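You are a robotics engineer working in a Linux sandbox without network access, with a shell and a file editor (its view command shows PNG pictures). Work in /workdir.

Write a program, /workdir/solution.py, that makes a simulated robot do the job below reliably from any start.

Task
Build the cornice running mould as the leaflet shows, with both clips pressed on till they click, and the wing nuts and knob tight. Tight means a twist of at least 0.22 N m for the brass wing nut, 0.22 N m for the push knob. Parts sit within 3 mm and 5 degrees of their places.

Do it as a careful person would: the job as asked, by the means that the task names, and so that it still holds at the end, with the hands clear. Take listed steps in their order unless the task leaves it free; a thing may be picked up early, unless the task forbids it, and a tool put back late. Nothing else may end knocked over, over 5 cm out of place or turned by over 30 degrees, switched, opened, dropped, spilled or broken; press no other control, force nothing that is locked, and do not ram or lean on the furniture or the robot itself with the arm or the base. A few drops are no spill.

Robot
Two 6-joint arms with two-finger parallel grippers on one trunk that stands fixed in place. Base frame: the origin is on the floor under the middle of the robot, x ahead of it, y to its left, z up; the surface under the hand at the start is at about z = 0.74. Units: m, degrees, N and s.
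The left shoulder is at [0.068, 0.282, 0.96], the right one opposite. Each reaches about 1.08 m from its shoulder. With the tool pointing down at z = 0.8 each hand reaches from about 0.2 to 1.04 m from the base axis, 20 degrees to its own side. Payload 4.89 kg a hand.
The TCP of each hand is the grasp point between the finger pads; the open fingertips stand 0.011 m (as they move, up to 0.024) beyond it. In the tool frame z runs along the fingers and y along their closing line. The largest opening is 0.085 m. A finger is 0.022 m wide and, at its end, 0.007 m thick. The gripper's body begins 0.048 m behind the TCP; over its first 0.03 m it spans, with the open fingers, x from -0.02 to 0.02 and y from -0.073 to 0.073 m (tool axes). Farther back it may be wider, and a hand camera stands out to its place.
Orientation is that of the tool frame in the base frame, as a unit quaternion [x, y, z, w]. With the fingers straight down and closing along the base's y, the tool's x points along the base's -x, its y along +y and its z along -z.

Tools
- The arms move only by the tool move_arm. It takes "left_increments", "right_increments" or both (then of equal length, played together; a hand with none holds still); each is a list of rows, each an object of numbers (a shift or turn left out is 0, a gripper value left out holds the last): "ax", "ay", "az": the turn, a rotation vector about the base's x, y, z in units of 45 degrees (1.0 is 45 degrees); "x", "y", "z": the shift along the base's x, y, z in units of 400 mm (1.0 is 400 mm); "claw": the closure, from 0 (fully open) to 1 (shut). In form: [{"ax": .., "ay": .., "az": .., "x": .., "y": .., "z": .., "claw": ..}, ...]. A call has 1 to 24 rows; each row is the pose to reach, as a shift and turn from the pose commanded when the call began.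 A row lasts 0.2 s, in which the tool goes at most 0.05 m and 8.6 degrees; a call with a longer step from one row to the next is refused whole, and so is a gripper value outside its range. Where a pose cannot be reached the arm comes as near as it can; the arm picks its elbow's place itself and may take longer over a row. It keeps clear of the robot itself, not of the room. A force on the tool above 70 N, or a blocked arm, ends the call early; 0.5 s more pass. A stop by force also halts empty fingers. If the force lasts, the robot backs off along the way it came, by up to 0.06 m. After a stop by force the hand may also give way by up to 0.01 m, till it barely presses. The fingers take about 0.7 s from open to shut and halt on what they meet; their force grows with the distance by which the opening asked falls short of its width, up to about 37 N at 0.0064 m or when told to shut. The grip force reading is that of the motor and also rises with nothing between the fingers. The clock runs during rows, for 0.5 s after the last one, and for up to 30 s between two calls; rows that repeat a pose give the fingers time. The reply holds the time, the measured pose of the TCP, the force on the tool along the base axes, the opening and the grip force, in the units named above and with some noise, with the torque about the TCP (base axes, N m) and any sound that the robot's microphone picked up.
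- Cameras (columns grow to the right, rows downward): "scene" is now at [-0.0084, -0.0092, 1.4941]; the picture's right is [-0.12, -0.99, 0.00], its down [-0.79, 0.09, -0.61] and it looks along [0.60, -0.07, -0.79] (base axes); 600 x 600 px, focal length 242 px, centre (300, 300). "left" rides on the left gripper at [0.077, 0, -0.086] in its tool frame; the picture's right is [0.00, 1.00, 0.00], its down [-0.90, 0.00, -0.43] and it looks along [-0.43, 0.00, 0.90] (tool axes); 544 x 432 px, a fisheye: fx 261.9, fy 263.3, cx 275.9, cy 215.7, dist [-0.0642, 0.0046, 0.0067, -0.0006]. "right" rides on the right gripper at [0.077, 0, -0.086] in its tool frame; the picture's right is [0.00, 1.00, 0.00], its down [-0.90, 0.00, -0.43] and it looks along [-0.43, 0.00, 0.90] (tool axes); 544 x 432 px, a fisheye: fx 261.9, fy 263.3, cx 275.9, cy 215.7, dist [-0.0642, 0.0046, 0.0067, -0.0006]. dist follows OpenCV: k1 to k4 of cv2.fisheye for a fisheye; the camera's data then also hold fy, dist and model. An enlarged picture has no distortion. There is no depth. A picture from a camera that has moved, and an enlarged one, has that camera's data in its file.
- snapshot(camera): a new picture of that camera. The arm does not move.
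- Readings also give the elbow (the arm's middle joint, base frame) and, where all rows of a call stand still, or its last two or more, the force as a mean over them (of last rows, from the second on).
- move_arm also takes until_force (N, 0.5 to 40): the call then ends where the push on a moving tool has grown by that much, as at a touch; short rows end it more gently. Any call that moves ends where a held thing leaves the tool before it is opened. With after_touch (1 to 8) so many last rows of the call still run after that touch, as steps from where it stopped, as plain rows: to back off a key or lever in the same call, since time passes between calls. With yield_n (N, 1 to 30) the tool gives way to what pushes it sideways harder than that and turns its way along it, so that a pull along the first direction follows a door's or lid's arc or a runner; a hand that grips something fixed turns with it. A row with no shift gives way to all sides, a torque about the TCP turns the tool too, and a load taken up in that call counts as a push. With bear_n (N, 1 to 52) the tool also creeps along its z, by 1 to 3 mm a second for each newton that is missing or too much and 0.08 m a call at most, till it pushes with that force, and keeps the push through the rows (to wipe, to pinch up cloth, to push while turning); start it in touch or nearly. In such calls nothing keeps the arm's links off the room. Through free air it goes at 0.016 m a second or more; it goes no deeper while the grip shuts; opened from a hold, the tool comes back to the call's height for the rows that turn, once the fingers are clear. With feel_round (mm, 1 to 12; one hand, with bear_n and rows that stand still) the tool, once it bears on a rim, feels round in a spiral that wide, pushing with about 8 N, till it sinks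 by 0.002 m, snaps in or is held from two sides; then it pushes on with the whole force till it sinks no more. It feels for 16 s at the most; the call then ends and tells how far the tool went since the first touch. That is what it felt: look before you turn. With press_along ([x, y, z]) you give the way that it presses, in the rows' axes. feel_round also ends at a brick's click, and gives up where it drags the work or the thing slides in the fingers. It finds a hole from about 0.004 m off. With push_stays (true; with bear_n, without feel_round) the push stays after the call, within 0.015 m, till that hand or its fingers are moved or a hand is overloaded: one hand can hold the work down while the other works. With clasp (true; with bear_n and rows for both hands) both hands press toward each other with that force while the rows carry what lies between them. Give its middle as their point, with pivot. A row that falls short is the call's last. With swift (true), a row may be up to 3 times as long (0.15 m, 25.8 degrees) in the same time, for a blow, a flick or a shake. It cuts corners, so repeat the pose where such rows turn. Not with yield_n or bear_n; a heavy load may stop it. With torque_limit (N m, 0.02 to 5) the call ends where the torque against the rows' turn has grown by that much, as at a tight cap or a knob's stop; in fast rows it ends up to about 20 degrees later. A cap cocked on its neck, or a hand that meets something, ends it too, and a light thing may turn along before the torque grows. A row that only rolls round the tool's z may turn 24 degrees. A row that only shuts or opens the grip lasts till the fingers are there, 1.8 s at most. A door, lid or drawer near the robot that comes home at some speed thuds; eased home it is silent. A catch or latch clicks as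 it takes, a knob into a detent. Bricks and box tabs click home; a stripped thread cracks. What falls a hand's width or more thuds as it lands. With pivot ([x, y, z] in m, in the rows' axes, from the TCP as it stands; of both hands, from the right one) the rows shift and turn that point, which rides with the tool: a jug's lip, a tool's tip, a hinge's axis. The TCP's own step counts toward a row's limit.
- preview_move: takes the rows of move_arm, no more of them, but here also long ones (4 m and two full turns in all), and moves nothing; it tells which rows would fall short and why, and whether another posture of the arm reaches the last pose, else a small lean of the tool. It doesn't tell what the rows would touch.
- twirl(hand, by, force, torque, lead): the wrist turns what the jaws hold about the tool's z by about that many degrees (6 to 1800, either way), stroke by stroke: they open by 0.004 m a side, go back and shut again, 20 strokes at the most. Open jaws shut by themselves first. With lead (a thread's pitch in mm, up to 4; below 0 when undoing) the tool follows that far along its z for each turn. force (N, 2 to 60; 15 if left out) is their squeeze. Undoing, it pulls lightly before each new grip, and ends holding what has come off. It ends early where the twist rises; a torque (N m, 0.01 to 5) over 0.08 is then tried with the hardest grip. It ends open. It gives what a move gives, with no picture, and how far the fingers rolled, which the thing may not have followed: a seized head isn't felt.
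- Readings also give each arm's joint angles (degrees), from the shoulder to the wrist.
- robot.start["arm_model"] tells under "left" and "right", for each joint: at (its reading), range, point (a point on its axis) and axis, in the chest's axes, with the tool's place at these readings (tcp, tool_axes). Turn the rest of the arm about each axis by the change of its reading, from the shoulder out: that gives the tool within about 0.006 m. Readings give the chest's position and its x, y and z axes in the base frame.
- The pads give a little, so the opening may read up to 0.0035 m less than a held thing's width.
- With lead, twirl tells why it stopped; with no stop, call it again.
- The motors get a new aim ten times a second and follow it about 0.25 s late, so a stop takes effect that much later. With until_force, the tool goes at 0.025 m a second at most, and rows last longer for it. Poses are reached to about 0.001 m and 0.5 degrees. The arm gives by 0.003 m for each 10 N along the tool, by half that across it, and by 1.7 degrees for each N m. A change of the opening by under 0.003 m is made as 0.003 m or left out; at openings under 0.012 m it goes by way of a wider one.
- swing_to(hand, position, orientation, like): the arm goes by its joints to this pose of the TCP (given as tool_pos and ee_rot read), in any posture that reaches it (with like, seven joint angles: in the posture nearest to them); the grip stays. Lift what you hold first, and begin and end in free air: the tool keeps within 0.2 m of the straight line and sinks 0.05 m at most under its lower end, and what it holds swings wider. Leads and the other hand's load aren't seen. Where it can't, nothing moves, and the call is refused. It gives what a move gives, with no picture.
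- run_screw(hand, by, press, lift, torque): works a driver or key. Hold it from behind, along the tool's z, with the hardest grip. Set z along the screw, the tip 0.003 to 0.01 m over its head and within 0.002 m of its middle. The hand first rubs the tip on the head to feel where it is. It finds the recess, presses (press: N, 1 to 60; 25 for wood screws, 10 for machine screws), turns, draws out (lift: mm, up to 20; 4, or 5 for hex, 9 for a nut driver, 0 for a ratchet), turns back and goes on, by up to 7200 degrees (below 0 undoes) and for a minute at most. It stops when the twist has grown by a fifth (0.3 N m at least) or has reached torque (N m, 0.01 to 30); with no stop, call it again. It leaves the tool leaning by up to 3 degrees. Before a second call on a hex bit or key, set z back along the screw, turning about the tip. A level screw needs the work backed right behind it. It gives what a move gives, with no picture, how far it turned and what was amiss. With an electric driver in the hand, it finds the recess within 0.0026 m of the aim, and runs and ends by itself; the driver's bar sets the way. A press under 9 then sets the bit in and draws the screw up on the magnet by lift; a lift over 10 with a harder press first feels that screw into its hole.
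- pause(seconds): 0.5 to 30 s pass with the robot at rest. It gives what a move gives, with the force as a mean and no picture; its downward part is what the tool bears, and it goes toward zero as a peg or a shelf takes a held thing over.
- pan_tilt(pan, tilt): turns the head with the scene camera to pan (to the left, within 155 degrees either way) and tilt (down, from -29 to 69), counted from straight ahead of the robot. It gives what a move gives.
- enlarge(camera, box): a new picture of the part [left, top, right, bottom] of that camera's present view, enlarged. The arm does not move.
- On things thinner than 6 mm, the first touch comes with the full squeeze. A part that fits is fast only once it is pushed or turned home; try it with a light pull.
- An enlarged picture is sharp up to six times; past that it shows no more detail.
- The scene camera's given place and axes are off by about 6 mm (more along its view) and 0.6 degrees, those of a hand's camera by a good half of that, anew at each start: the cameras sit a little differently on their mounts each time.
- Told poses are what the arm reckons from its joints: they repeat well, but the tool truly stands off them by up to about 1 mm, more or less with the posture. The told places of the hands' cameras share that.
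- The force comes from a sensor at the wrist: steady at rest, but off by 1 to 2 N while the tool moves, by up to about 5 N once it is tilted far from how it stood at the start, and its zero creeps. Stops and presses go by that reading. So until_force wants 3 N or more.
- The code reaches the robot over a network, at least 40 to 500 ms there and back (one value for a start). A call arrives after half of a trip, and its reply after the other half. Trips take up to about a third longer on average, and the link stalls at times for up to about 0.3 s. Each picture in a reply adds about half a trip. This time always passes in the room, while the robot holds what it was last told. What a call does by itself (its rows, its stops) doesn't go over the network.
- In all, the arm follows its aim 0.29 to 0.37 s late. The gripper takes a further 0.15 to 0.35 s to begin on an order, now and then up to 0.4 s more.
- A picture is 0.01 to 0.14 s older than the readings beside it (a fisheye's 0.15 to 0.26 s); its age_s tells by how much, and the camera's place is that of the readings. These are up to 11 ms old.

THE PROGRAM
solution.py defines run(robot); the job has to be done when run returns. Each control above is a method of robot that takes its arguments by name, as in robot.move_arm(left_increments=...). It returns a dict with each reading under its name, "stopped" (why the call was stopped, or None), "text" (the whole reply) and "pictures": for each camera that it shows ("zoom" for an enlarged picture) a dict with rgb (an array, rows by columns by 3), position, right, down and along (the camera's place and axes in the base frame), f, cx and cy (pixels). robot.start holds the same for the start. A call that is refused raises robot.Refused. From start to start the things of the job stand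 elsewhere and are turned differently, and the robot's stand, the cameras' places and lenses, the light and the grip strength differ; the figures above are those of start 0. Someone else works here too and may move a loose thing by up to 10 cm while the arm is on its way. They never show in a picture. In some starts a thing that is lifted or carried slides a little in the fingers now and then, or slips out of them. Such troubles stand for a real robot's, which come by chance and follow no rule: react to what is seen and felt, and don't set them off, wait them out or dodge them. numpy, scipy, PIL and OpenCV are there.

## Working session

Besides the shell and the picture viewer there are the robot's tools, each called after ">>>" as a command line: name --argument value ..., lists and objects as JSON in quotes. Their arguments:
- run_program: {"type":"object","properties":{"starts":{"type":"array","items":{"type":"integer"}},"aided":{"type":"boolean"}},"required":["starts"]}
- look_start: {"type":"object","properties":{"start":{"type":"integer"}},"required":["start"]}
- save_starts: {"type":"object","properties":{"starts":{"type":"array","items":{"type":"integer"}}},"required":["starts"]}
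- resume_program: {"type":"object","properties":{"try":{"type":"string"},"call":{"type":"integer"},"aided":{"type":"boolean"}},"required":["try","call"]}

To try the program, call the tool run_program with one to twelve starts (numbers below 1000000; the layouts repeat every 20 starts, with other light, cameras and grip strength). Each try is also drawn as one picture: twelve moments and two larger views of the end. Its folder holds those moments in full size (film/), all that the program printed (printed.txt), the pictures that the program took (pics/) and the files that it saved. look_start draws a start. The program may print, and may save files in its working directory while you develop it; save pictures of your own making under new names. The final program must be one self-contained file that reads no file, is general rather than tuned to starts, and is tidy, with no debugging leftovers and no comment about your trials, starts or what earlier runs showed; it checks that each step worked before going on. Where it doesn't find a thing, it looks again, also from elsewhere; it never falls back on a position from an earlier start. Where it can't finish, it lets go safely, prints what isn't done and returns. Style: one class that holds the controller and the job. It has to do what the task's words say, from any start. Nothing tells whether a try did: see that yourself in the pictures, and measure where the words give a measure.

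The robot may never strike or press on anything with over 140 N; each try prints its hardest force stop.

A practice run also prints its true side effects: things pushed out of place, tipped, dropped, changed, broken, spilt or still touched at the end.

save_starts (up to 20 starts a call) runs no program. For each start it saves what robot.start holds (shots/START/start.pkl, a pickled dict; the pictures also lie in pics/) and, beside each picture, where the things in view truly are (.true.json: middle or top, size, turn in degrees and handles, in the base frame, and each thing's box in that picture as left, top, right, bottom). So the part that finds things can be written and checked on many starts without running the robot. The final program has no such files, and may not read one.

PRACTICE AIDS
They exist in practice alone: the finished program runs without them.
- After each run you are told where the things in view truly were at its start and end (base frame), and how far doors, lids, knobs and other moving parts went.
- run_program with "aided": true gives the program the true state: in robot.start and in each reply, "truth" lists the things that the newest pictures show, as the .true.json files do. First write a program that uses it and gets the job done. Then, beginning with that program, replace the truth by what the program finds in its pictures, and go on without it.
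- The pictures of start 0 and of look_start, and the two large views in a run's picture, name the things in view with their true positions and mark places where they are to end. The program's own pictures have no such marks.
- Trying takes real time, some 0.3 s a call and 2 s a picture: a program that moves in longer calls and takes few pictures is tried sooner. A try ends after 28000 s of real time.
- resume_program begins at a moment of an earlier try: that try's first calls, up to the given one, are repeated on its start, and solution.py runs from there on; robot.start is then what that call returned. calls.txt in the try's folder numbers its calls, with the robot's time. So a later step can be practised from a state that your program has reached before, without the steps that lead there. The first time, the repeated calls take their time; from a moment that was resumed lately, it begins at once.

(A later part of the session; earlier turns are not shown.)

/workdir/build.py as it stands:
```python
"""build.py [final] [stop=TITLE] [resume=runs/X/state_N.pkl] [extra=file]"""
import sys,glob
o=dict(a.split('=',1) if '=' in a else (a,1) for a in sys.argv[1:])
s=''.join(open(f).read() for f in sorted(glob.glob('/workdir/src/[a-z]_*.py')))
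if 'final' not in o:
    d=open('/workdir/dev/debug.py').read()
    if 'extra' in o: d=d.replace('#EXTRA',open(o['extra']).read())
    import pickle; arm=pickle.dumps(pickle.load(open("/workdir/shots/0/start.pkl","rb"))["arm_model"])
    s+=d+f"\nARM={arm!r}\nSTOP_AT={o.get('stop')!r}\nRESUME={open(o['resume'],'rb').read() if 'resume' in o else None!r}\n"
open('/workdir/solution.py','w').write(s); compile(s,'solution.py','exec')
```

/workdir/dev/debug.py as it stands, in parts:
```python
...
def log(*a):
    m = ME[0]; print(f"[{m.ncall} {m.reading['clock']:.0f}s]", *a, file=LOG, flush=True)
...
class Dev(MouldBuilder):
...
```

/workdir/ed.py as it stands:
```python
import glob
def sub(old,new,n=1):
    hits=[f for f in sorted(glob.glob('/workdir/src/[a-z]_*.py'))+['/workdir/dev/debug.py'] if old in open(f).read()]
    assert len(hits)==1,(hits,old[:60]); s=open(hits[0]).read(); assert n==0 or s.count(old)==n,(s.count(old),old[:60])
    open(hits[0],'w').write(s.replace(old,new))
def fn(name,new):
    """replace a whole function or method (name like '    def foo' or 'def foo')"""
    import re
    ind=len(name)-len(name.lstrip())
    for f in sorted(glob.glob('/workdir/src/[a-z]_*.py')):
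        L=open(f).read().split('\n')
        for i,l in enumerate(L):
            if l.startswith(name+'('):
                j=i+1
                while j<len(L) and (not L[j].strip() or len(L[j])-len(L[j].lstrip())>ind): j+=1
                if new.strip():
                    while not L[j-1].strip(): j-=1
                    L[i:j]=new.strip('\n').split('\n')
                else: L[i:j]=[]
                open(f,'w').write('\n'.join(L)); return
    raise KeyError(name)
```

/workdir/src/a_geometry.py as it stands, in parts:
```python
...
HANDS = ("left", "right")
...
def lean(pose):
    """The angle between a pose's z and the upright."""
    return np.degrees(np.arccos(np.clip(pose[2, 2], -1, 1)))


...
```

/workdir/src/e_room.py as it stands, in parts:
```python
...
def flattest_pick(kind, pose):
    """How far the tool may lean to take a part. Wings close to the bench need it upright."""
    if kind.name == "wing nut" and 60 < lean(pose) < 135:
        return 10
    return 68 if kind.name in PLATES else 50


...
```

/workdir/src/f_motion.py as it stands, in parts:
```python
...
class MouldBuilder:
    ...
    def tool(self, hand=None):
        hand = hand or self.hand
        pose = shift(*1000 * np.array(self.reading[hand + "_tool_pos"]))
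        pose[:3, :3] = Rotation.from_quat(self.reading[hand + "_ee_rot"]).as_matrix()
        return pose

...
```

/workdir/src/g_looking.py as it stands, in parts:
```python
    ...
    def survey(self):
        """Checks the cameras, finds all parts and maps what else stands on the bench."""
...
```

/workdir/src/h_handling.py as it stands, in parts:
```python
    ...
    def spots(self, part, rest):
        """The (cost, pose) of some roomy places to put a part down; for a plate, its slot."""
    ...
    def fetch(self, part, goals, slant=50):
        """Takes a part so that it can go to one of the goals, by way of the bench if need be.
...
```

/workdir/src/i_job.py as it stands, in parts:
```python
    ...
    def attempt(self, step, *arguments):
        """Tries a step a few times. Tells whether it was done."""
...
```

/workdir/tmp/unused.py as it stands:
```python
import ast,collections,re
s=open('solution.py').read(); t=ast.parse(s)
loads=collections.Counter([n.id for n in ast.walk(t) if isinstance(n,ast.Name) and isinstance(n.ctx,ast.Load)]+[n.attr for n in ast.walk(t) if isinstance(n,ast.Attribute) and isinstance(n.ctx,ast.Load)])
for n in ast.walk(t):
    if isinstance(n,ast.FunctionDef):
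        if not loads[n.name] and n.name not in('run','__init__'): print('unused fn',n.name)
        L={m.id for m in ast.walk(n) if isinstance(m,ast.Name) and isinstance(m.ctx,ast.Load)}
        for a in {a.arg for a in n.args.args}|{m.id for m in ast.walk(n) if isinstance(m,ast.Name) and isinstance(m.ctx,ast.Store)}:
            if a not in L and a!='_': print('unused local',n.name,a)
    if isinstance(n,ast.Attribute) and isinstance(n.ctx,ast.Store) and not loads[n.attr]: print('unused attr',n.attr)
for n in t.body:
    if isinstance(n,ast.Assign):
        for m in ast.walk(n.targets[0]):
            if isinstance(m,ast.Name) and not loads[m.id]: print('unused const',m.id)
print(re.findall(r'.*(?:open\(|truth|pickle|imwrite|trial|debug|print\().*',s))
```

```bash
cd /workdir && sed -n 1129,1207p runs/037_start87/dev.txt | grep -v "fit#" | cut -c1-170 | head -20; awk '$2>816 && $2<830' runs/037_start87/calls.txt; awk '$2>146 && $2<158' runs/037_start88/calls.txt; cat src/f_motion.py
```

```text
[351 843s]  plan wing nut (574.4,-164.9,20.0 y120.5 l180.0) -> None
[351 843s]  plan wing nut (574.4,-164.9,20.0 y120.5 l180.0) -> None
[353 843s]  plan wing nut (574.4,-164.9,20.0 y120.5 l180.0) -> right c10.9 w42 o64 (566.6,-157.1,30.2 y30.0 l2.0) (575.4,-152.0,28.1 y30.0 l30.0)
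[353 843s]  plan wing nut (574.4,-164.9,20.0 y120.5 l180.0) -> None
[353 843s]  plan wing nut (574.4,-164.9,20.0 y120.5 l180.0) -> None
[355 843s]  plan wing nut (574.4,-164.9,20.0 y120.5 l180.0) -> right c27.4 w42 o64 (586.5,-157.8,22.0 y30.5 l45.0) (558.0,-152.0,22.0 y90.0 l45.0)
[362 876s]  take wing nut False o64.1
[362 876s]  plan wing nut (574.2,-164.6,20.0 y-59.6 l180.0) -> None
[364 876s]  plan wing nut (574.2,-164.6,20.0 y-59.6 l180.0) -> right c10.9 w42 o64 (566.6,-157.1,30.2 y30.0 l2.0) (575.4,-152.0,28.1 y30.0 l30.0)
[364 876s]  plan wing nut (574.2,-164.6,20.0 y-59.6 l180.0) -> None
[364 876s]  plan wing nut (574.2,-164.6,20.0 y-59.6 l180.0) -> None
[366 876s]  plan wing nut (574.2,-164.6,20.0 y-59.6 l180.0) -> right c27.4 w42 o64 (586.3,-157.5,22.0 y30.4 l45.0) (558.0,-152.0,22.0 y90.0 l45.0)
[374 891s]  take wing nut False o64.1
[374 891s]  plan wing nut (574.1,-164.7,20.0 y-59.8 l180.0) -> None
[376 891s]  plan wing nut (574.1,-164.7,20.0 y-59.8 l180.0) -> right c10.9 w42 o64 (566.6,-157.1,30.2 y30.0 l2.0) (575.4,-152.0,28.1 y30.0 l30.0)
[376 891s]  plan wing nut (574.1,-164.7,20.0 y-59.8 l180.0) -> None
[376 891s]  plan wing nut (574.1,-164.7,20.0 y-59.8 l180.0) -> None
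[378 891s]  plan wing nut (574.1,-164.7,20.0 y-59.8 l180.0) -> right c27.4 w42 o64 (586.2,-157.6,22.0 y30.2 l45.0) (558.0,-152.0,22.0 y90.0 l45.0)
[386 907s] @grip E[574, -165, 10] t180 T[574, -165, 10] y120.0 t180 w42 lean45 z[-0.  -0.7  0.7] tip[-0. -2. 14.] -> t90
358 817.1 s move_arm
359 817.5 s snapshot
360 819.3 s move_arm
361 821.1 s move_arm
362 822.3 s move_arm
363 824.6 s move_arm
364 825.0 s snapshot
69 146.1 s snapshot
70 147.5 s move_arm
71 149.6 s move_arm
72 150.7 s move_arm
73 152.7 s move_arm
74 152.9 s snapshot


# ---------------------------------------------------------------------------- the controller

SIDES = {"left": 1, "right": -1}
DITHER = ((0, 0), (0, 0), (1.2, 0), (-1.2, 0), (0, 1.2), (0, -1.2))
SEATED = 1.8  # how far above its place a part may be felt and still count as home
PRESS = 22.0  # N, on a clip
TWIST = 0.33  # N m, on the wing nuts and the knob
STROKE = 155.0  # how far the wrist rolls to either side
LEAD = 2.0  # the hand's advance for a turn: the thread's pitch and a light push
NUTS = {"wing nut": 27.8, "knob": 47.0}  # the TCP's heights over their seats


class MouldBuilder:
    """Holds the robot and what is known of the bench, and does the job.

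    A step that goes wrong raises RuntimeError; the hands then let go and it is tried afresh.
    """

    def __init__(self, robot):
        self.robot = robot
        self.reading = robot.start
        chest = shift(*1000 * np.array(robot.start["chest position"]))
        chest[:3, :3] = np.array(robot.start["chest axes"]).T
        self.arms = {hand: make_arm(robot.start["arm_model"][hand], chest) for hand in HANDS}
        self.aim = {hand: self.tool(hand) for hand in HANDS}
        self.hand = HANDS[0]
        self.mounts = {camera: np.eye(4) for camera in (*HANDS, "scene")}
        self.parts = [SimpleNamespace(kind=kind, form=kind.form, pose=None, seat=None, last=None,
                                      snags=[], turned=0)
                      for kind in KINDS.values() for _ in range(kind.count)]
        self.slipper, self.stock, self.packing = self.parts[:3]
        self.held = self.hold = self.width = self.sunk = self.origin = self.spin = self.site = None
        self.rack, self.slots, self.balks = [], {}, []
        self.seat, self.sounds, self.mould_lost = SEATS[0], "", False
        self.clutter = np.float32(np.clip(2 * (GRID[..., 0] - 600), 0, 280))

    # ------------------------------------------------------------------------ moving

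    def call(self, control, **arguments):
        reply = getattr(self.robot, control)(**arguments)
        self.sounds += str(reply.get("heard", ""))
        if "left_tool_pos" in reply:
            self.reading = reply
            if self.held:
                self.shift_part(self.held, self.tool() @ self.hold)
        return reply

    def tool(self, hand=None):
        hand = hand or self.hand
        pose = shift(*1000 * np.array(self.reading[hand + "_tool_pos"]))
        pose[:3, :3] = Rotation.from_quat(self.reading[hand + "_ee_rot"]).as_matrix()
        return pose

    def opening(self):
        return 1000 * self.reading[self.hand + "_opening"]

    def twist(self):
        """The torque on the hand about the upright, against a clockwise turn."""
        return self.reading[self.hand + "_moment"][2]

    def roll(self, pose):
        """How far the wrist is rolled from its middle in a pose, clockwise as seen from behind."""
        arm = self.arms[self.hand]
        angles = solve_arm(arm, pose, -10)
        return 0.0 if angles is None else angles[5] * np.sign(arm.axes[5] @ arm.tool[:3, 2])

    def rows(self, poses, opening=None):
        aim, rows, spin = self.aim[self.hand], [], np.zeros(3)
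        for pose in poses:
            short = turn_between(aim, pose)
            spin = min(short, short - 360 * unit(short), key=lambda way: length(way - spin))
            values = *(pose[:3, 3] - aim[:3, 3]) / 400, *spin / 45
            rows.append(dict(zip(("x", "y", "z", "ax", "ay", "az"), map(float, values))))
            if opening is not None:
                rows[-1]["claw"] = float(np.clip(1 - opening / FULL_OPENING, 0, 1))
        return {self.hand + "_increments": rows}

    def play(self, poses, opening=None, **options):
        """Takes the working hand through some poses. Tells whether it was stopped on the way."""
        for first in range(0, len(poses), 22):
            rows = poses[first:first + 22]
            stopped = self.call("move_arm", **self.rows(rows, opening), **options)["stopped"]
            self.track(rows[-1], bool(stopped))
            if stopped:
                return True
        return False

    def track(self, aim, cut_short):
        """Keeps count of the pose that the arm is told to hold, which its next rows start from."""
        tool = self.tool()
        if cut_short:
            aim = shift(z=tool[2, 3] - aim[2, 3]) @ aim
        miss, twist = tool[:3, 3] - aim[:3, 3], turn_between(aim, tool)
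        loaded = not cut_short and length(np.array(self.reading[self.hand + "_wrist_force"])) > 6
        share = 0 if loaded else 1 if length(miss) > 3 or length(twist) > 2 else 0.3
        self.aim[self.hand] = nudge(shift(*aim[:3, 3]), share * np.append(miss, twist)) @ aim

    def move(self, goal, stride=20, opening=None):
        self.follow(between(self.aim[self.hand], goal, stride), opening)

    def follow(self, poses, opening=None):
        """Goes through free air and comes to rest."""
        stopped = self.play(poses + poses[-1:], opening)
        self.check_grip()
        if stopped or length(self.tool()[:3, 3] - poses[-1][:3, 3]) > 8:
            self.balks.append((self.hand, poses[-1][:2, 3]))
            raise RuntimeError("the arm did not get through")

    def feel(self, goal, force=4.0, stride=2.0):
        """Goes straight on till the hand meets something. Gives the way that was left to go."""
        self.play(between(self.aim[self.hand], goal, stride), until_force=force)
        self.check_grip()
        return length(self.tool()[:3, 3] - goal[:3, 3])

    def check_grip(self):
        part, opening = self.held, self.opening()
        if part and (opening < min(self.width - 2, 2)
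                     or "left the tool" in str(self.reading["stopped"])):
            self.held = None
            self.lose(part)
            raise RuntimeError(f"the {part.kind.name} slipped out of the fingers")
        if part and abs(opening - self.width) > 5:
            self.width = opening
            raise RuntimeError(f"the {part.kind.name} has turned in the fingers")

    def route(self, start, goal):
        """Poses close together from one to another, as the joints would turn evenly."""
        arm = self.arms[self.hand]
        first, last = solve_arm(arm, start, -4), solve_arm(arm, goal, -4)
        if first is None or last is None:
            return [start] + between(start, goal, 10, 3)
        count = int(max(abs(last - first).max() / 2.5, length(goal[:3, 3] - start[:3, 3]) / 10))
        return [start] + [forward(arm, angles)[0]
                          for angles in np.linspace(first, last, count + 2)[1:-1]] + [goal]

    def travel(self, goal, opening=None):
        """Goes up, across no higher than needed, and straight down to a pose."""
        widths = self.opening(), self.opening() if opening is None else opening
        points = np.vstack([hand_points(round(width)) for width in widths] + [WRIST_POINTS])
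        if self.held:
            points = np.vstack([points, apply(self.hold, self.held.form.edges[:, 0])])
        heights = cv2.dilate(self.heights(self.held), disc(12))
        route = self.route(self.aim[self.hand], goal)
        levels = ndimage.maximum_filter1d(
            [pose[2, 3] + max(0, 20 - headroom(heights, apply(pose, points))) for pose in route], 5)
        levels = np.minimum(np.maximum.accumulate(levels),
                            np.maximum.accumulate(levels[::-1])[::-1])
        raised = [shift(z=level - pose[2, 3]) @ pose for level, pose in zip(levels, route)]
        stride = 30 if self.held else 45
        across = thinned(raised, stride) + between(raised[-1], goal, 25)
        if opening is None:
            return self.follow(between(route[0], raised[0], 20) + across)
        if raised[0][2, 3] > route[0][2, 3] + 8:
            self.play(between(route[0], raised[0], 30))
        self.follow(across + [goal] * (5 - len(across)), opening)

    def use(self, hand):
        """Works on with the given hand, with the other one out of its way."""
        self.hand = HANDS[hand == HANDS[0]]
        parking = shift(640, 450 * SIDES[self.hand], 1150) @ DOWN
        if length(self.tool()[:3, 3] - parking[:3, 3]) > 20:
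            self.travel(parking)
        self.hand = hand

    def stand_back(self):
        """Lifts both hands out of the head camera's view of the bench."""
        for self.hand in self.hand, HANDS[self.hand == HANDS[0]]:
            self.travel(shift(560, 170 * SIDES[self.hand], 1130) @ DOWN)
```

```bash
cd /workdir && sed '/^def _build/,$d' dev/nuts.py > dev/nut1.py && cat >> dev/nut1.py <<'EOF'
_call = Dev.call
def _c2(s, control, **kw):
    if s.ncall > 220: raise KeyboardInterrupt
    return _call(s, control, **kw)
Dev.call = _c2
def _build(s):
    s.survey(); s.aim = {h: s.tool(h) for h in HANDS}; s.hand = min(HANDS, key=lambda h: s.tool(h)[2, 3])
    part = [p for p in s.parts if p.kind.name == 'wing nut'][0]
    part.pose, part.last = None, s.tool()[:3, 3]
    def up(part):
        end = s.fetch(part, lambda: s.spots(part, part.kind.rests[0]), slant=3)
    log('@DONE', s.attempt(up, part), s.ncall)
    raise KeyboardInterrupt
Dev.build = _build
EOF
cat > tmp/e.py <<'EOF'
from ed import *
sub('''kind.name == "wing nut" and 60 < lean(pose) < 135:''','''kind.name == "wing nut" and lean(pose) > 60:''')
EOF
PYTHONPATH=. python3 tmp/e.py; python3 build.py extra=dev/nut1.py resume=runs/037_start87/state_33.pkl
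```

```text
(no output)
```

>>> resume_program --try "037_start87" --call 362 --aided true

```text
start 87: the program ran to its end; ended at 1246 s after 230 calls; force stops 0; side effects: none; picture: runs/038_start87/film.png
truly, at the start (base frame, m): mould slipper middle [0.355, 0.06, 0.8], turned -90.0 degrees; cheek block middle [0.261, -0.071, 0.76], turned 115.0 degrees; cheek block middle [0.265, 0.123, 0.76], turned 23.0 degrees; mould stock middle [0.435, 0.26, 0.811], turned -90.0 degrees; zinc cornice profile middle [0.435, 0.32, 0.794], turned -90.0 degrees; packing piece middle [0.37, 0.38, 0.805], turned -90.0 degrees; red pillar middle [0.534, 0.166, 0.751], turned -4.0 degrees; brace middle [0.532, 0.111, 0.745], turned -2.0 degrees; green pillar middle [0.503, -0.211, 0.777], turned -156.0 degrees; brace middle [0.647, -0.221, 0.745], turned 9.0 degrees; saddle clip middle [0.605, 0.156, 0.751], turned -38.0 degrees; saddle clip middle [0.485, 0.203, 0.751], turned 125.0 degrees; brass wing nut middle [0.575, -0.119, 0.75], turned -76.0 degrees; brass wing nut middle [0.236, -0.304, 0.75], turned -176.0 degrees; push knob middle [0.448, -0.072, 0.763], turned -107.0 degrees; running mould leaflet middle [0.753, 0.102, 0.873], turned -93.0 degrees
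truly, at the end (base frame, m):
```

```bash
cd /workdir; grep "@" runs/038_start87/dev.txt | cut -c1-150; grep -v "fit#" runs/038_start87/dev.txt | grep -v "plan " | cut -c1-150 | sed -n 1,40p
```

```text
[9 845s] @found E[575, -165, 10] t180 T[574, -165, 10] y120.0 t180
[19 880s] @grip E[575, -165, 10] t180 T[574, -165, 10] y120.0 t180 w16 lean0 z[0. 0. 1.] tip[ 0.  0. 20.] -> t180
[40 917s] @grip E[572, -154, 10] t180 T[572, -154, 10] y-151.0 t180 w16 lean0 z[0. 0. 1.] tip[ 0.  0. 20.] -> t180
[61 952s] @grip E[572, -155, 10] t180 ? w16 lean0 z[0. 0. 1.] tip[ 0.  0. 20.] -> t180
[82 988s] @grip E[572, -154, 10] t180 ? w16 lean0 z[0. 0. 1.] tip[ 0.  0. 20.] -> t180
[103 1023s] @grip E[572, -154, 10] t180 T[572, -154, 10] y-150.0 t180 w16 lean0 z[0. 0. 1.] tip[ 0.  0. 20.] -> t180
[174 1132s] @ Setback: the wing nut could not be moved.
[185 1162s] @found E[572, -154, 10] t180 T[572, -154, 10] y-151.0 t180
[195 1198s] @grip E[572, -154, 10] t180 T[572, -154, 10] y-151.0 t180 w16 lean0 z[0. 0. 1.] tip[ 0.  0. 20.] -> t180
    M = [p for n, p, _ in P if n == 'slipper'][0] @ shift(*-SHAPES['slipper'].middle); M[2, 3] = BENCH
[9 845s]  examine wing nut (575.3,-165.1,20.0 y125.7 l175.1) -> (574.6,-164.9,20.0 y120.5 l180.0)
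[9 845s]  search wing nut (574.6,-164.9,20.0 y120.5 l180.0)
[9 845s] @found E[575, -165, 10] t180 T[574, -165, 10] y120.0 t180
[19 880s] @grip E[575, -165, 10] t180 T[574, -165, 10] y120.0 t180 w16 lean0 z[0. 0. 1.] tip[ 0.  0. 20.] -> t180
[23 891s]  take wing nut True o16.1
[28 902s]   move_arm {'until_force': 4} (572.7,-153.6,25.3 y29.2 l0.1) F[0.7, -0.5, 1.4] M[0.06, 0.06, 0.01] o15.6 stopped in row 8 (right hand): touc
[29 904s]  put_down (572.0,-154.0,20.0 y-150.0 l180.0)
[40 917s] @grip E[572, -154, 10] t180 T[572, -154, 10] y-151.0 t180 w16 lean0 z[0. 0. 1.] tip[ 0.  0. 20.] -> t180
[44 929s]  take wing nut True o16.1
[49 937s]   move_arm {'until_force': 4} (571.8,-154.2,24.9 y30.5 l0.4) F[0.6, -0.5, 1.3] M[0.05, 0.05, 0.01] o15.6 stopped in row 7 (right hand): touc
[50 939s]  put_down (572.0,-154.0,20.0 y-150.0 l180.0)
[61 952s] @grip E[572, -155, 10] t180 ? w16 lean0 z[0. 0. 1.] tip[ 0.  0. 20.] -> t180
[65 964s]  take wing nut True o15.6
[70 972s]   move_arm {'until_force': 4} (571.7,-154.0,25.8 y29.5 l0.1) F[0.2, -0.1, 1.8] M[0.01, 0.02, 0.04] o15.6 stopped in row 7 (right hand): touc
[71 974s]  put_down (572.0,-154.0,20.0 y-150.0 l180.0)
[82 988s] @grip E[572, -154, 10] t180 ? w16 lean0 z[0. 0. 1.] tip[ 0.  0. 20.] -> t180
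[86 999s]  take wing nut True o16.1
[91 1008s]   move_arm {'until_force': 4} (571.4,-154.2,26.0 y30.4 l0.1) F[0.4, -0.1, 1.6] M[0.04, 0.03, 0.01] o15.6 stopped in row 7 (right hand): tou
[92 1010s]  put_down (572.0,-154.0,20.0 y-150.0 l180.0)
[103 1023s] @grip E[572, -154, 10] t180 T[572, -154, 10] y-150.0 t180 w16 lean0 z[0. 0. 1.] tip[ 0.  0. 20.] -> t180
[107 1035s]  take wing nut True o15.6
[112 1043s]   move_arm {'until_force': 4} (571.8,-154.5,25.3 y29.5 l0.1) F[0.5, -0.2, 1.5] M[0.02, 0.06, 0.01] o15.6 stopped in row 7 (right hand): to
[113 1045s]  put_down (572.0,-154.0,20.0 y-150.0 l180.0)
[124 1058s]  take wing nut False o37.7
[134 1073s]  take wing nut False o37.7
[144 1088s]  take wing nut False o37.7
[154 1102s]  take wing nut False o37.7
[164 1117s]  take wing nut False o37.7
[174 1132s]  take wing nut False o37.7
[174 1132s] !! set_aside the wing nut could not be moved (572.1,-154.2,79.6 y29.2 l0.2) 
[174 1132s] @ Setback: the wing nut could not be moved.
[185 1162s]  examine wing nut (573.0,-154.9,20.0 y-152.5 l175.1) -> (571.9,-154.3,20.0 y-150.3 l180.0)
[185 1162s]  search wing nut (571.9,-154.3,20.0 y-150.3 l180.0)
[185 1162s] @found E[572, -154, 10] t180 T[572, -154, 10] y-151.0 t180
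[195 1198s] @grip E[572, -154, 10] t180 T[572, -154, 10] y-151.0 t180 w16 lean0 z[0. 0. 1.] tip[ 0.  0. 20.] -> t180
[199 1210s]  take wing nut True o16.1
[204 1219s]   move_arm {'until_force': 4} (571.7,-154.6,25.0 y29.8 l0.2) F[0.7, -0.3, 1.3] M[0.06, 0.07, 0.03] o15.6 stopped in row 8 (right hand): to
[205 1220s]  put_down (572.0,-154.0,20.0 y-150.0 l180.0)
[216 1234s]  take wing nut False o37.7
[221 1245s] Traceback (most recent call last):
```

```bash
cd /workdir && cat > tmp/e.py <<'EOF'
from ed import *
sub('''kind.name == "wing nut" and lean(pose) > 60:''','''kind.name == "wing nut" and 60 < lean(pose) < 135:''')
EOF
PYTHONPATH=. python3 tmp/e.py; python3 build.py final && python3 tmp/unused.py; awk 'length>100' src/*.py; grep -n "open(\|pickle\|truth\|development" solution.py; cp solution.py tmp/final_039.py; wc -l solution.py; ps aux --sort=-%cpu | head -4 | cut -c1-150; df -h /workdir | tail -1
```

```text
unused local lose self
['def footprint(form, pose=np.eye(4)):', '    points = footprint(part.form, part.pose) + (BENCH + 1) * Z', '    outline, floor = footprint(form, pose), max(corners[:, 2].min(), BENCH)', '            free = room[cells(places[:, None] + footprint(part.form, turn(Z, yaw) @ rest))].min(1)', '        outline = spread(np.vstack([footprint(self.slipper.form), footprint(self.stock.form),', '                print(f"Setback: {trouble}.")', '            print("Not done:", ", ".join(seat.title for seat in pending))', '            print("The mould is built.")']
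2164 solution.py
USER       PID %CPU %MEM    VSZ   RSS TTY      STAT START   TIME COMMAND
root         1  0.5  0.3  66164 13952 ?        S<Ll 03:52   5:55 /process_api --firecracker-init --addr 0.0.0.0:2024 --max-ws-buffer-size 32768 --bloc
root     10553  0.3  0.0      0     0 ?        I    19:27   0:41 [kdamond.0]
/dev/vda        252G   20G   62G  25% /
```

>>> run_program --starts '[90,91,92,93,94,95,96,97,98,99]'

```text
start 90: the program ran to its end; ended at 2419 s after 1380 calls; force stops 0; side effects: none; picture: runs/039_start90/film.png
truly, at the start (base frame, m): mould slipper middle [0.366, 0.07, 0.8], turned 76.0 degrees; cheek block middle [0.241, 0.096, 0.76], turned -148.0 degrees; cheek block middle [0.284, -0.163, 0.76], turned -22.0 degrees; mould stock middle [0.435, 0.26, 0.811], turned -90.0 degrees; zinc cornice profile middle [0.435, 0.32, 0.794], turned -90.0 degrees; packing piece middle [0.37, 0.38, 0.805], turned -90.0 degrees; red pillar middle [0.244, -0.08, 0.772], turned -12.0 degrees; brace middle [0.485, -0.115, 0.745], turned -90.0 degrees; green pillar middle [0.48, -0.036, 0.787], turned -102.0 degrees; brace middle [0.577, -0.253, 0.745], turned 110.0 degrees; saddle clip middle [0.56, -0.023, 0.751], turned -13.0 degrees; saddle clip middle [0.619, 0.018, 0.751], turned 158.0 degrees; brass wing nut middle [0.488, -0.283, 0.75], turned 151.0 degrees; brass wing nut middle [0.485, 0.125, 0.75], turned -150.0 degrees; push knob middle [0.423, -0.313, 0.763], turned -12.0 degrees; running mould leaflet middle [0.759, 0.156, 0.873], turned -89.0 degrees
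truly, at the end (base frame, m): mould slipper middle [0.279, 0.044, 0.8], turned -90.0 degrees; cheek block middle [0.279, 0.011, 0.78], turned -90.0 degrees; cheek block middle [0.279, 0.066, 0.78], turned -90.0 degrees; mould stock middle [0.344, 0.045, 0.799], turned -90.0 degrees; zinc cornice profile middle [0.343, 0.037, 0.782], turned -90.0 degrees; packing piece middle [0.279, 0.031, 0.793], turned -90.0 degrees; red pillar middle [0.279, 0.159, 0.792], turned -37.0 degrees; brace middle [0.336, 0.102, 0.83], turned -45.0 degrees; green pillar middle [0.278, -0.07, 0.797], turned -100.0 degrees; brace middle [0.336, -0.012, 0.84], turned -135.0 degrees; saddle clip middle [0.348, 0.044, 0.822], turned 90.0 degrees; saddle clip middle [0.447, 0.044, 0.822], turned -90.0 degrees; brass wing nut middle [0.278, -0.071, 0.855], turned -148.0 degrees; brass wing nut middle [0.279, 0.159, 0.845], turned 82.0 degrees; push knob middle [0.394, 0.045, 0.868], turned -52.0 degrees; running mould leaflet middle [0.759, 0.156, 0.873], turned -89.0 degrees
Setback: the slipper slipped out of the fingers.
Setback: the cheek block slipped out of the fingers.
Setback: the arm did not get through.
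Setback: the red pillar slipped out of the fingers.
Setback: the brace slipped out of the fingers.
Setback: the brace could not be picked up.
Setback: the brace could not be picked up.
Setback: the brace slipped out of the fingers.
Setback: the brace slipped out of the fingers.
The mould is built.

start 91: the program ran to its end; ended at 1550 s after 913 calls; force stops 0; side effects: none; picture: runs/039_start91/film.png
truly, at the start (base frame, m): mould slipper middle [0.441, 0.099, 0.8], turned -174.0 degrees; cheek block middle [0.266, -0.345, 0.76], turned -122.0 degrees; cheek block middle [0.263, -0.139, 0.76], turned -175.0 degrees; mould stock middle [0.435, 0.26, 0.811], turned -90.0 degrees; zinc cornice profile middle [0.435, 0.32, 0.794], turned -90.0 degrees; packing piece middle [0.37, 0.38, 0.805], turned -90.0 degrees; red pillar middle [0.435, 0.001, 0.751], turned -94.0 degrees; brace middle [0.574, -0.172, 0.745], turned -79.0 degrees; green pillar middle [0.341, -0.314, 0.777], turned 43.0 degrees; brace middle [0.484, -0.092, 0.745], turned -98.0 degrees; saddle clip middle [0.36, -0.056, 0.751], turned -33.0 degrees; saddle clip middle [0.3, 0.209, 0.751], turned 67.0 degrees; brass wing nut middle [0.337, 0.003, 0.75], turned 72.0 degrees; brass wing nut middle [0.469, -0.218, 0.75], turned -17.0 degrees; push knob middle [0.527, -0.322, 0.763], turned -95.0 degrees; running mould leaflet middle [0.753, 0.156, 0.873], turned -96.0 degrees
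truly, at the end (base frame, m): mould slipper middle [0.415, 0.045, 0.8], turned -61.0 degrees; cheek block middle [0.431, 0.017, 0.78], turned -61.0 degrees; cheek block middle [0.404, 0.064, 0.78], turned 119.0 degrees; mould stock middle [0.471, 0.077, 0.799], turned -61.0 degrees; zinc cornice profile middle [0.476, 0.071, 0.782], turned -61.0 degrees; packing piece middle [0.422, 0.034, 0.793], turned -60.0 degrees; red pillar middle [0.359, 0.146, 0.792], turned 174.0 degrees; brace middle [0.494, 0.024, 0.84], turned -106.0 degrees; green pillar middle [0.471, -0.054, 0.797], turned 76.0 degrees; brace middle [0.438, 0.123, 0.83], turned 164.0 degrees; saddle clip middle [0.475, 0.078, 0.822], turned -61.0 degrees; saddle clip middle [0.562, 0.126, 0.822], turned -61.0 degrees; brass wing nut middle [0.359, 0.146, 0.845], turned 32.0 degrees; brass wing nut middle [0.472, -0.055, 0.855], turned 1.0 degrees; push knob middle [0.515, 0.101, 0.868], turned -81.0 degrees; running mould leaflet middle [0.753, 0.156, 0.873], turned -96.0 degrees
Setback: the clip slipped out of the fingers.
Setback: the clip slipped out of the fingers.
Setback: the clip slipped out of the fingers.
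The mould is built.

start 92: the program ran to its end; ended at 1163 s after 711 calls; force stops 0; side effects: none; picture: runs/039_start92/film.png
truly, at the start (base frame, m): mould slipper middle [0.318, 0.017, 0.8], turned 69.0 degrees; cheek block middle [0.317, -0.194, 0.76], turned -62.0 degrees; cheek block middle [0.547, 0.026, 0.76], turned -34.0 degrees; mould stock middle [0.435, 0.21, 0.811], turned -90.0 degrees; zinc cornice profile middle [0.435, 0.27, 0.794], turned -90.0 degrees; packing piece middle [0.37, 0.33, 0.805], turned -90.0 degrees; red pillar middle [0.606, -0.268, 0.772], turned 125.0 degrees; brace middle [0.478, -0.296, 0.745], turned 80.0 degrees; green pillar middle [0.514, -0.151, 0.777], turned -139.0 degrees; brace middle [0.58, -0.131, 0.745], turned -103.0 degrees; saddle clip middle [0.476, 0.087, 0.751], turned 50.0 degrees; saddle clip middle [0.476, -0.074, 0.751], turned 127.0 degrees; brass wing nut middle [0.236, -0.185, 0.75], turned -134.0 degrees; brass wing nut middle [0.315, -0.299, 0.75], turned -160.0 degrees; push knob middle [0.619, -0.337, 0.763], turned 78.0 degrees; running mould leaflet middle [0.756, -0.001, 0.873], turned -92.0 degrees
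truly, at the end (base frame, m): mould slipper middle [0.28, 0.01, 0.8], turned -85.0 degrees; cheek block middle [0.278, 0.032, 0.78], turned -86.0 degrees; cheek block middle [0.282, -0.023, 0.78], turned -85.0 degrees; mould stock middle [0.344, 0.016, 0.8], turned -86.0 degrees; zinc cornice profile middle [0.344, 0.007, 0.782], turned -85.0 degrees; packing piece middle [0.281, -0.004, 0.793], turned -85.0 degrees; red pillar middle [0.27, 0.124, 0.792], turned 167.0 degrees; brace middle [0.341, -0.042, 0.84], turned 50.0 degrees; green pillar middle [0.289, -0.105, 0.797], turned -91.0 degrees; brace middle [0.333, 0.072, 0.83], turned -40.0 degrees; saddle clip middle [0.348, 0.015, 0.822], turned 94.0 degrees; saddle clip middle [0.447, 0.022, 0.822], turned 94.0 degrees; brass wing nut middle [0.27, 0.124, 0.845], turned -141.0 degrees; brass wing nut middle [0.289, -0.105, 0.855], turned -160.0 degrees; push knob middle [0.394, 0.019, 0.868], turned 103.0 degrees; running mould leaflet middle [0.756, -0.001, 0.873], turned -92.0 degrees
Setback: the mould is not where it was.
The mould is built.

start 93: the program ran to its end; ended at 1335 s after 777 calls; force stops 0; side effects: none; picture: runs/039_start93/film.png
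truly, at the start (base frame, m): mould slipper middle [0.467, 0.16, 0.8], turned -1.0 degrees; cheek block middle [0.407, 0.059, 0.76], turned 132.0 degrees; cheek block middle [0.497, 0.003, 0.76], turned -38.0 degrees; mould stock middle [0.435, 0.31, 0.811], turned -90.0 degrees; zinc cornice profile middle [0.435, 0.37, 0.794], turned -90.0 degrees; packing piece middle [0.37, 0.43, 0.805], turned -90.0 degrees; red pillar middle [0.387, 0.232, 0.772], turned 177.0 degrees; brace middle [0.282, 0.137, 0.745], turned 92.0 degrees; green pillar middle [0.51, 0.07, 0.777], turned -88.0 degrees; brace middle [0.541, -0.209, 0.745], turned 118.0 degrees; saddle clip middle [0.337, 0.022, 0.751], turned 93.0 degrees; saddle clip middle [0.522, 0.24, 0.751], turned -149.0 degrees; brass wing nut middle [0.287, -0.1, 0.75], turned 95.0 degrees; brass wing nut middle [0.357, -0.191, 0.75], turned 70.0 degrees; push knob middle [0.287, -0.28, 0.763], turned 23.0 degrees; running mould leaflet middle [0.749, 0.061, 0.873], turned -93.0 degrees
truly, at the end (base frame, m): mould slipper middle [0.472, 0.151, 0.8], turned 180.0 degrees; cheek block middle [0.439, 0.15, 0.78], turned 180.0 degrees; cheek block middle [0.494, 0.15, 0.78], turned -1.0 degrees; mould stock middle [0.472, 0.086, 0.799], turned 179.0 degrees; zinc cornice profile middle [0.464, 0.086, 0.782], turned 180.0 degrees; packing piece middle [0.458, 0.15, 0.793], turned -180.0 degrees; red pillar middle [0.587, 0.15, 0.792], turned 172.0 degrees; brace middle [0.529, 0.093, 0.83], turned -135.0 degrees; green pillar middle [0.357, 0.15, 0.797], turned -98.0 degrees; brace middle [0.415, 0.093, 0.84], turned 135.0 degrees; saddle clip middle [0.47, -0.017, 0.822], turned -1.0 degrees; saddle clip middle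 [0.471, 0.082, 0.822], turned 179.0 degrees; brass wing nut middle [0.587, 0.151, 0.845], turned 126.0 degrees; brass wing nut middle [0.357, 0.151, 0.855], turned 33.0 degrees; push knob middle [0.472, 0.036, 0.868], turned 35.0 degrees; running mould leaflet middle [0.749, 0.061, 0.873], turned -93.0 degrees
Setback: the wing nut slipped out of the fingers.
The mould is built.

start 94: the program ran to its end; ended at 1240 s after 713 calls; force stops 0; side effects: none; picture: runs/039_start94/film.png
truly, at the start (base frame, m): mould slipper middle [0.355, 0.06, 0.8], turned -90.0 degrees; cheek block middle [0.25, 0.071, 0.76], turned 48.0 degrees; cheek block middle [0.334, -0.267, 0.76], turned 133.0 degrees; mould stock middle [0.435, 0.26, 0.811], turned -90.0 degrees; zinc cornice profile middle [0.435, 0.32, 0.794], turned -90.0 degrees; packing piece middle [0.37, 0.38, 0.805], turned -90.0 degrees; red pillar middle [0.448, -0.016, 0.772], turned 1.0 degrees; brace middle [0.474, -0.151, 0.745], turned -94.0 degrees; green pillar middle [0.431, -0.069, 0.761], turned 122.0 degrees; brace middle [0.552, -0.258, 0.745], turned 77.0 degrees; saddle clip middle [0.439, 0.066, 0.751], turned -128.0 degrees; saddle clip middle [0.606, 0.124, 0.751], turned 90.0 degrees; brass wing nut middle [0.278, -0.153, 0.75], turned 23.0 degrees; brass wing nut middle [0.6, -0.11, 0.75], turned -128.0 degrees; push knob middle [0.589, -0.014, 0.763], turned 159.0 degrees; running mould leaflet middle [0.75, 0.046, 0.873], turned -90.0 degrees
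truly, at the end (base frame, m): mould slipper middle [0.354, 0.06, 0.8], turned -90.0 degrees; cheek block middle [0.354, 0.082, 0.78], turned 90.0 degrees; cheek block middle [0.354, 0.027, 0.78], turned 90.0 degrees; mould stock middle [0.418, 0.06, 0.799], turned -91.0 degrees; zinc cornice profile middle [0.419, 0.052, 0.782], turned -90.0 degrees; packing piece middle [0.354, 0.046, 0.793], turned -90.0 degrees; red pillar middle [0.355, 0.174, 0.792], turned 37.0 degrees; brace middle [0.412, 0.117, 0.83], turned -45.0 degrees; green pillar middle [0.353, -0.056, 0.797], turned -83.0 degrees; brace middle [0.412, 0.003, 0.84], turned 45.0 degrees; saddle clip middle [0.422, 0.059, 0.822], turned -90.0 degrees; saddle clip middle [0.521, 0.058, 0.822], turned 89.0 degrees; brass wing nut middle [0.355, 0.175, 0.845], turned 32.0 degrees; brass wing nut middle [0.353, -0.055, 0.855], turned -149.0 degrees; push knob middle [0.468, 0.059, 0.868], turned 164.0 degrees; running mould leaflet middle [0.75, 0.046, 0.873], turned -90.0 degrees
The mould is built.

start 95: the program ran to its end; ended at 1484 s after 751 calls; force stops 0; side effects: none; picture: runs/039_start95/film.png
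truly, at the start (base frame, m): mould slipper middle [0.358, 0.06, 0.8], turned -91.0 degrees; cheek block middle [0.462, 0.066, 0.76], turned -133.0 degrees; cheek block middle [0.27, -0.064, 0.76], turned -29.0 degrees; mould stock middle [0.435, 0.26, 0.811], turned -90.0 degrees; zinc cornice profile middle [0.435, 0.32, 0.794], turned -90.0 degrees; packing piece middle [0.37, 0.38, 0.805], turned -90.0 degrees; red pillar middle [0.429, 0.167, 0.772], turned -168.0 degrees; brace middle [0.476, -0.133, 0.745], turned -91.0 degrees; green pillar middle [0.591, -0.012, 0.777], turned -167.0 degrees; brace middle [0.527, 0.012, 0.745], turned 92.0 degrees; saddle clip middle [0.271, 0.138, 0.751], turned 134.0 degrees; saddle clip middle [0.483, 0.171, 0.751], turned 158.0 degrees; brass wing nut middle [0.499, -0.268, 0.75], turned 12.0 degrees; brass wing nut middle [0.468, -0.326, 0.75], turned 109.0 degrees; push knob middle [0.308, -0.206, 0.763], turned -62.0 degrees; running mould leaflet middle [0.736, 0.101, 0.873], turned -90.0 degrees
truly, at the end (base frame, m): mould slipper middle [0.279, 0.044, 0.8], turned -91.0 degrees; cheek block middle [0.28, 0.065, 0.78], turned -91.0 degrees; cheek block middle [0.278, 0.01, 0.78], turned -91.0 degrees; mould stock middle [0.344, 0.042, 0.799], turned -92.0 degrees; zinc cornice profile middle [0.344, 0.034, 0.782], turned -92.0 degrees; packing piece middle [0.279, 0.03, 0.793], turned -91.0 degrees; red pillar middle [0.282, 0.158, 0.792], turned 160.0 degrees; brace middle [0.335, -0.016, 0.84], turned -137.0 degrees; green pillar middle [0.276, -0.072, 0.797], turned 165.0 degrees; brace middle [0.338, 0.099, 0.83], turned 134.0 degrees; saddle clip middle [0.447, 0.038, 0.822], turned -92.0 degrees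; saddle clip middle [0.348, 0.041, 0.822], turned 88.0 degrees; brass wing nut middle [0.282, 0.158, 0.845], turned 33.0 degrees; brass wing nut middle [0.277, -0.071, 0.855], turned -148.0 degrees; push knob middle [0.394, 0.041, 0.868], turned -84.0 degrees; running mould leaflet middle [0.736, 0.101, 0.873], turned -90.0 degrees
The mould is built.

start 96: the program ran to its end; ended at 1416 s after 744 calls; force stops 0; side effects: none; picture: runs/039_start96/film.png
truly, at the start (base frame, m): mould slipper middle [0.306, 0.058, 0.8], turned 78.0 degrees; cheek block middle [0.597, -0.125, 0.76], turned -175.0 degrees; cheek block middle [0.33, -0.243, 0.76], turned 138.0 degrees; mould stock middle [0.435, 0.26, 0.811], turned -90.0 degrees; zinc cornice profile middle [0.435, 0.32, 0.794], turned -90.0 degrees; packing piece middle [0.37, 0.38, 0.805], turned -90.0 degrees; red pillar middle [0.524, 0.051, 0.782], turned -121.0 degrees; brace middle [0.491, 0.044, 0.745], turned -168.0 degrees; green pillar middle [0.234, -0.281, 0.777], turned 64.0 degrees; brace middle [0.539, -0.135, 0.745], turned -95.0 degrees; saddle clip middle [0.533, 0.131, 0.751], turned -3.0 degrees; saddle clip middle [0.423, 0.137, 0.751], turned 56.0 degrees; brass wing nut middle [0.425, -0.074, 0.75], turned 39.0 degrees; brass wing nut middle [0.475, -0.262, 0.75], turned -44.0 degrees; push knob middle [0.292, -0.367, 0.763], turned 62.0 degrees; running mould leaflet middle [0.745, 0.117, 0.873], turned -88.0 degrees
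truly, at the end (base frame, m): mould slipper middle [0.353, -0.059, 0.8], turned 180.0 degrees; cheek block middle [0.32, -0.058, 0.78], turned 180.0 degrees; cheek block middle [0.375, -0.059, 0.78], turned 180.0 degrees; mould stock middle [0.352, -0.124, 0.799], turned 179.0 degrees; zinc cornice profile middle [0.344, -0.123, 0.782], turned 179.0 degrees; packing piece middle [0.34, -0.059, 0.793], turned 180.0 degrees; red pillar middle [0.468, -0.06, 0.792], turned -127.0 degrees; brace middle [0.409, -0.116, 0.83], turned -136.0 degrees; green pillar middle [0.238, -0.058, 0.797], turned 92.0 degrees; brace middle [0.294, -0.116, 0.84], turned -46.0 degrees; saddle clip middle [0.348, -0.227, 0.822], turned -1.0 degrees; saddle clip middle [0.35, -0.128, 0.822], turned -1.0 degrees; brass wing nut middle [0.238, -0.058, 0.855], turned 34.0 degrees; brass wing nut middle [0.468, -0.059, 0.845], turned 4.0 degrees; push knob middle [0.351, -0.174, 0.868], turned 73.0 degrees; running mould leaflet middle [0.745, 0.117, 0.873], turned -88.0 degrees
The mould is built.

start 97: the program ran to its end; ended at 1259 s after 743 calls; force stops 0; side effects: none; picture: runs/039_start97/film.png
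truly, at the start (base frame, m): mould slipper middle [0.37, 0.012, 0.8], turned -85.0 degrees; cheek block middle [0.5, -0.008, 0.76], turned 75.0 degrees; cheek block middle [0.35, -0.336, 0.76], turned -39.0 degrees; mould stock middle [0.435, 0.21, 0.811], turned -90.0 degrees; zinc cornice profile middle [0.435, 0.27, 0.794], turned -90.0 degrees; packing piece middle [0.37, 0.33, 0.805], turned -90.0 degrees; red pillar middle [0.515, -0.307, 0.751], turned -79.0 degrees; brace middle [0.472, -0.176, 0.745], turned -84.0 degrees; green pillar middle [0.273, -0.093, 0.777], turned 142.0 degrees; brace middle [0.559, -0.189, 0.745], turned -85.0 degrees; saddle clip middle [0.607, 0.089, 0.751], turned -105.0 degrees; saddle clip middle [0.604, 0.011, 0.751], turned 94.0 degrees; brass wing nut middle [0.496, -0.331, 0.75], turned -2.0 degrees; brass wing nut middle [0.279, -0.351, 0.75], turned -89.0 degrees; push knob middle [0.259, -0.415, 0.763], turned 178.0 degrees; running mould leaflet middle [0.748, 0.021, 0.873], turned -89.0 degrees
truly, at the end (base frame, m): mould slipper middle [0.37, 0.092, 0.8], turned 179.0 degrees; cheek block middle [0.392, 0.092, 0.78], turned -1.0 degrees; cheek block middle [0.337, 0.092, 0.78], turned -1.0 degrees; mould stock middle [0.37, 0.027, 0.799], turned 179.0 degrees; zinc cornice profile middle [0.362, 0.027, 0.782], turned 179.0 degrees; packing piece middle [0.356, 0.092, 0.793], turned 180.0 degrees; red pillar middle [0.485, 0.09, 0.792], turned 38.0 degrees; brace middle [0.427, 0.034, 0.83], turned -135.0 degrees; green pillar middle [0.255, 0.093, 0.797], turned 141.0 degrees; brace middle [0.313, 0.036, 0.84], turned -46.0 degrees; saddle clip middle [0.369, 0.023, 0.822], turned 180.0 degrees; saddle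 clip middle [0.367, -0.076, 0.822], turned -1.0 degrees; brass wing nut middle [0.485, 0.09, 0.845], turned 34.0 degrees; brass wing nut middle [0.255, 0.093, 0.855], turned -145.0 degrees; push knob middle [0.369, -0.023, 0.868], turned 161.0 degrees; running mould leaflet middle [0.748, 0.021, 0.873], turned -89.0 degrees
The mould is built.

start 98: the program ran to its end; ended at 1516 s after 773 calls; force stops 0; side effects: none; picture: runs/039_start98/film.png
truly, at the start (base frame, m): mould slipper middle [0.368, 0.072, 0.8], turned -87.0 degrees; cheek block middle [0.255, -0.048, 0.76], turned -54.0 degrees; cheek block middle [0.484, -0.348, 0.76], turned -21.0 degrees; mould stock middle [0.435, 0.26, 0.811], turned -90.0 degrees; zinc cornice profile middle [0.435, 0.32, 0.794], turned -90.0 degrees; packing piece middle [0.37, 0.38, 0.805], turned -90.0 degrees; red pillar middle [0.265, -0.316, 0.772], turned 84.0 degrees; brace middle [0.498, -0.078, 0.745], turned -77.0 degrees; green pillar middle [0.454, -0.122, 0.777], turned -128.0 degrees; brace middle [0.574, -0.105, 0.745], turned -94.0 degrees; saddle clip middle [0.531, 0.052, 0.751], turned 153.0 degrees; saddle clip middle [0.47, 0.123, 0.751], turned 67.0 degrees; brass wing nut middle [0.62, -0.241, 0.75], turned -88.0 degrees; brass wing nut middle [0.326, -0.29, 0.75], turned 54.0 degrees; push knob middle [0.46, 0.057, 0.763], turned 64.0 degrees; running mould leaflet middle [0.753, 0.076, 0.873], turned -87.0 degrees
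truly, at the end (base frame, m): mould slipper middle [0.281, -0.045, 0.8], turned -90.0 degrees; cheek block middle [0.281, -0.023, 0.78], turned -91.0 degrees; cheek block middle [0.28, -0.078, 0.78], turned -90.0 degrees; mould stock middle [0.345, -0.046, 0.799], turned -91.0 degrees; zinc cornice profile middle [0.345, -0.054, 0.782], turned -91.0 degrees; packing piece middle [0.281, -0.059, 0.793], turned -90.0 degrees; red pillar middle [0.281, 0.07, 0.792], turned 114.0 degrees; brace middle [0.338, -0.103, 0.84], turned -136.0 degrees; green pillar middle [0.28, -0.16, 0.797], turned -98.0 degrees; brace middle [0.339, 0.012, 0.83], turned -45.0 degrees; saddle clip middle [0.448, -0.049, 0.822], turned 89.0 degrees; saddle clip middle [0.349, -0.047, 0.822], turned 89.0 degrees; brass wing nut middle [0.28, -0.16, 0.855], turned -154.0 degrees; brass wing nut middle [0.281, 0.07, 0.845], turned 32.0 degrees; push knob middle [0.395, -0.046, 0.868], turned 40.0 degrees; running mould leaflet middle [0.753, 0.076, 0.873], turned -87.0 degrees
The mould is built.

start 99: the program ran to its end; ended at 1512 s after 711 calls; force stops 0; side effects: none; picture: runs/039_start99/film.png
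truly, at the start (base frame, m): mould slipper middle [0.311, 0.069, 0.8], turned -84.0 degrees; cheek block middle [0.432, 0.104, 0.76], turned 177.0 degrees; cheek block middle [0.228, -0.139, 0.76], turned 5.0 degrees; mould stock middle [0.435, 0.26, 0.811], turned -90.0 degrees; zinc cornice profile middle [0.435, 0.32, 0.794], turned -90.0 degrees; packing piece middle [0.37, 0.38, 0.805], turned -90.0 degrees; red pillar middle [0.521, -0.237, 0.782], turned -159.0 degrees; brace middle [0.498, -0.001, 0.745], turned 16.0 degrees; green pillar middle [0.574, -0.192, 0.777], turned -31.0 degrees; brace middle [0.528, -0.214, 0.745], turned -125.0 degrees; saddle clip middle [0.582, -0.099, 0.751], turned 56.0 degrees; saddle clip middle [0.505, 0.186, 0.751], turned 42.0 degrees; brass wing nut middle [0.332, -0.179, 0.75], turned 2.0 degrees; brass wing nut middle [0.469, -0.083, 0.75], turned -115.0 degrees; push knob middle [0.252, -0.242, 0.763], turned 29.0 degrees; running mould leaflet middle [0.741, 0.016, 0.873], turned -87.0 degrees
truly, at the end (base frame, m): mould slipper middle [0.309, 0.07, 0.8], turned -85.0 degrees; cheek block middle [0.307, 0.092, 0.78], turned -84.0 degrees; cheek block middle [0.312, 0.037, 0.78], turned 96.0 degrees; mould stock middle [0.374, 0.077, 0.799], turned -84.0 degrees; zinc cornice profile middle [0.374, 0.069, 0.782], turned -85.0 degrees; packing piece middle [0.311, 0.057, 0.793], turned -84.0 degrees; red pillar middle [0.299, 0.184, 0.792], turned -120.0 degrees; brace middle [0.361, 0.133, 0.83], turned -40.0 degrees; green pillar middle [0.32, -0.045, 0.797], turned -3.0 degrees; brace middle [0.371, 0.019, 0.84], turned -129.0 degrees; saddle clip middle [0.476, 0.086, 0.822], turned 95.0 degrees;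 saddle clip middle [0.378, 0.076, 0.822], turned 96.0 degrees; brass wing nut middle [0.32, -0.045, 0.855], turned 38.0 degrees; brass wing nut middle [0.299, 0.184, 0.845], turned -143.0 degrees; push knob middle [0.423, 0.082, 0.868], turned 18.0 degrees; running mould leaflet middle [0.741, 0.016, 0.873], turned -87.0 degrees
The mould is built.
```

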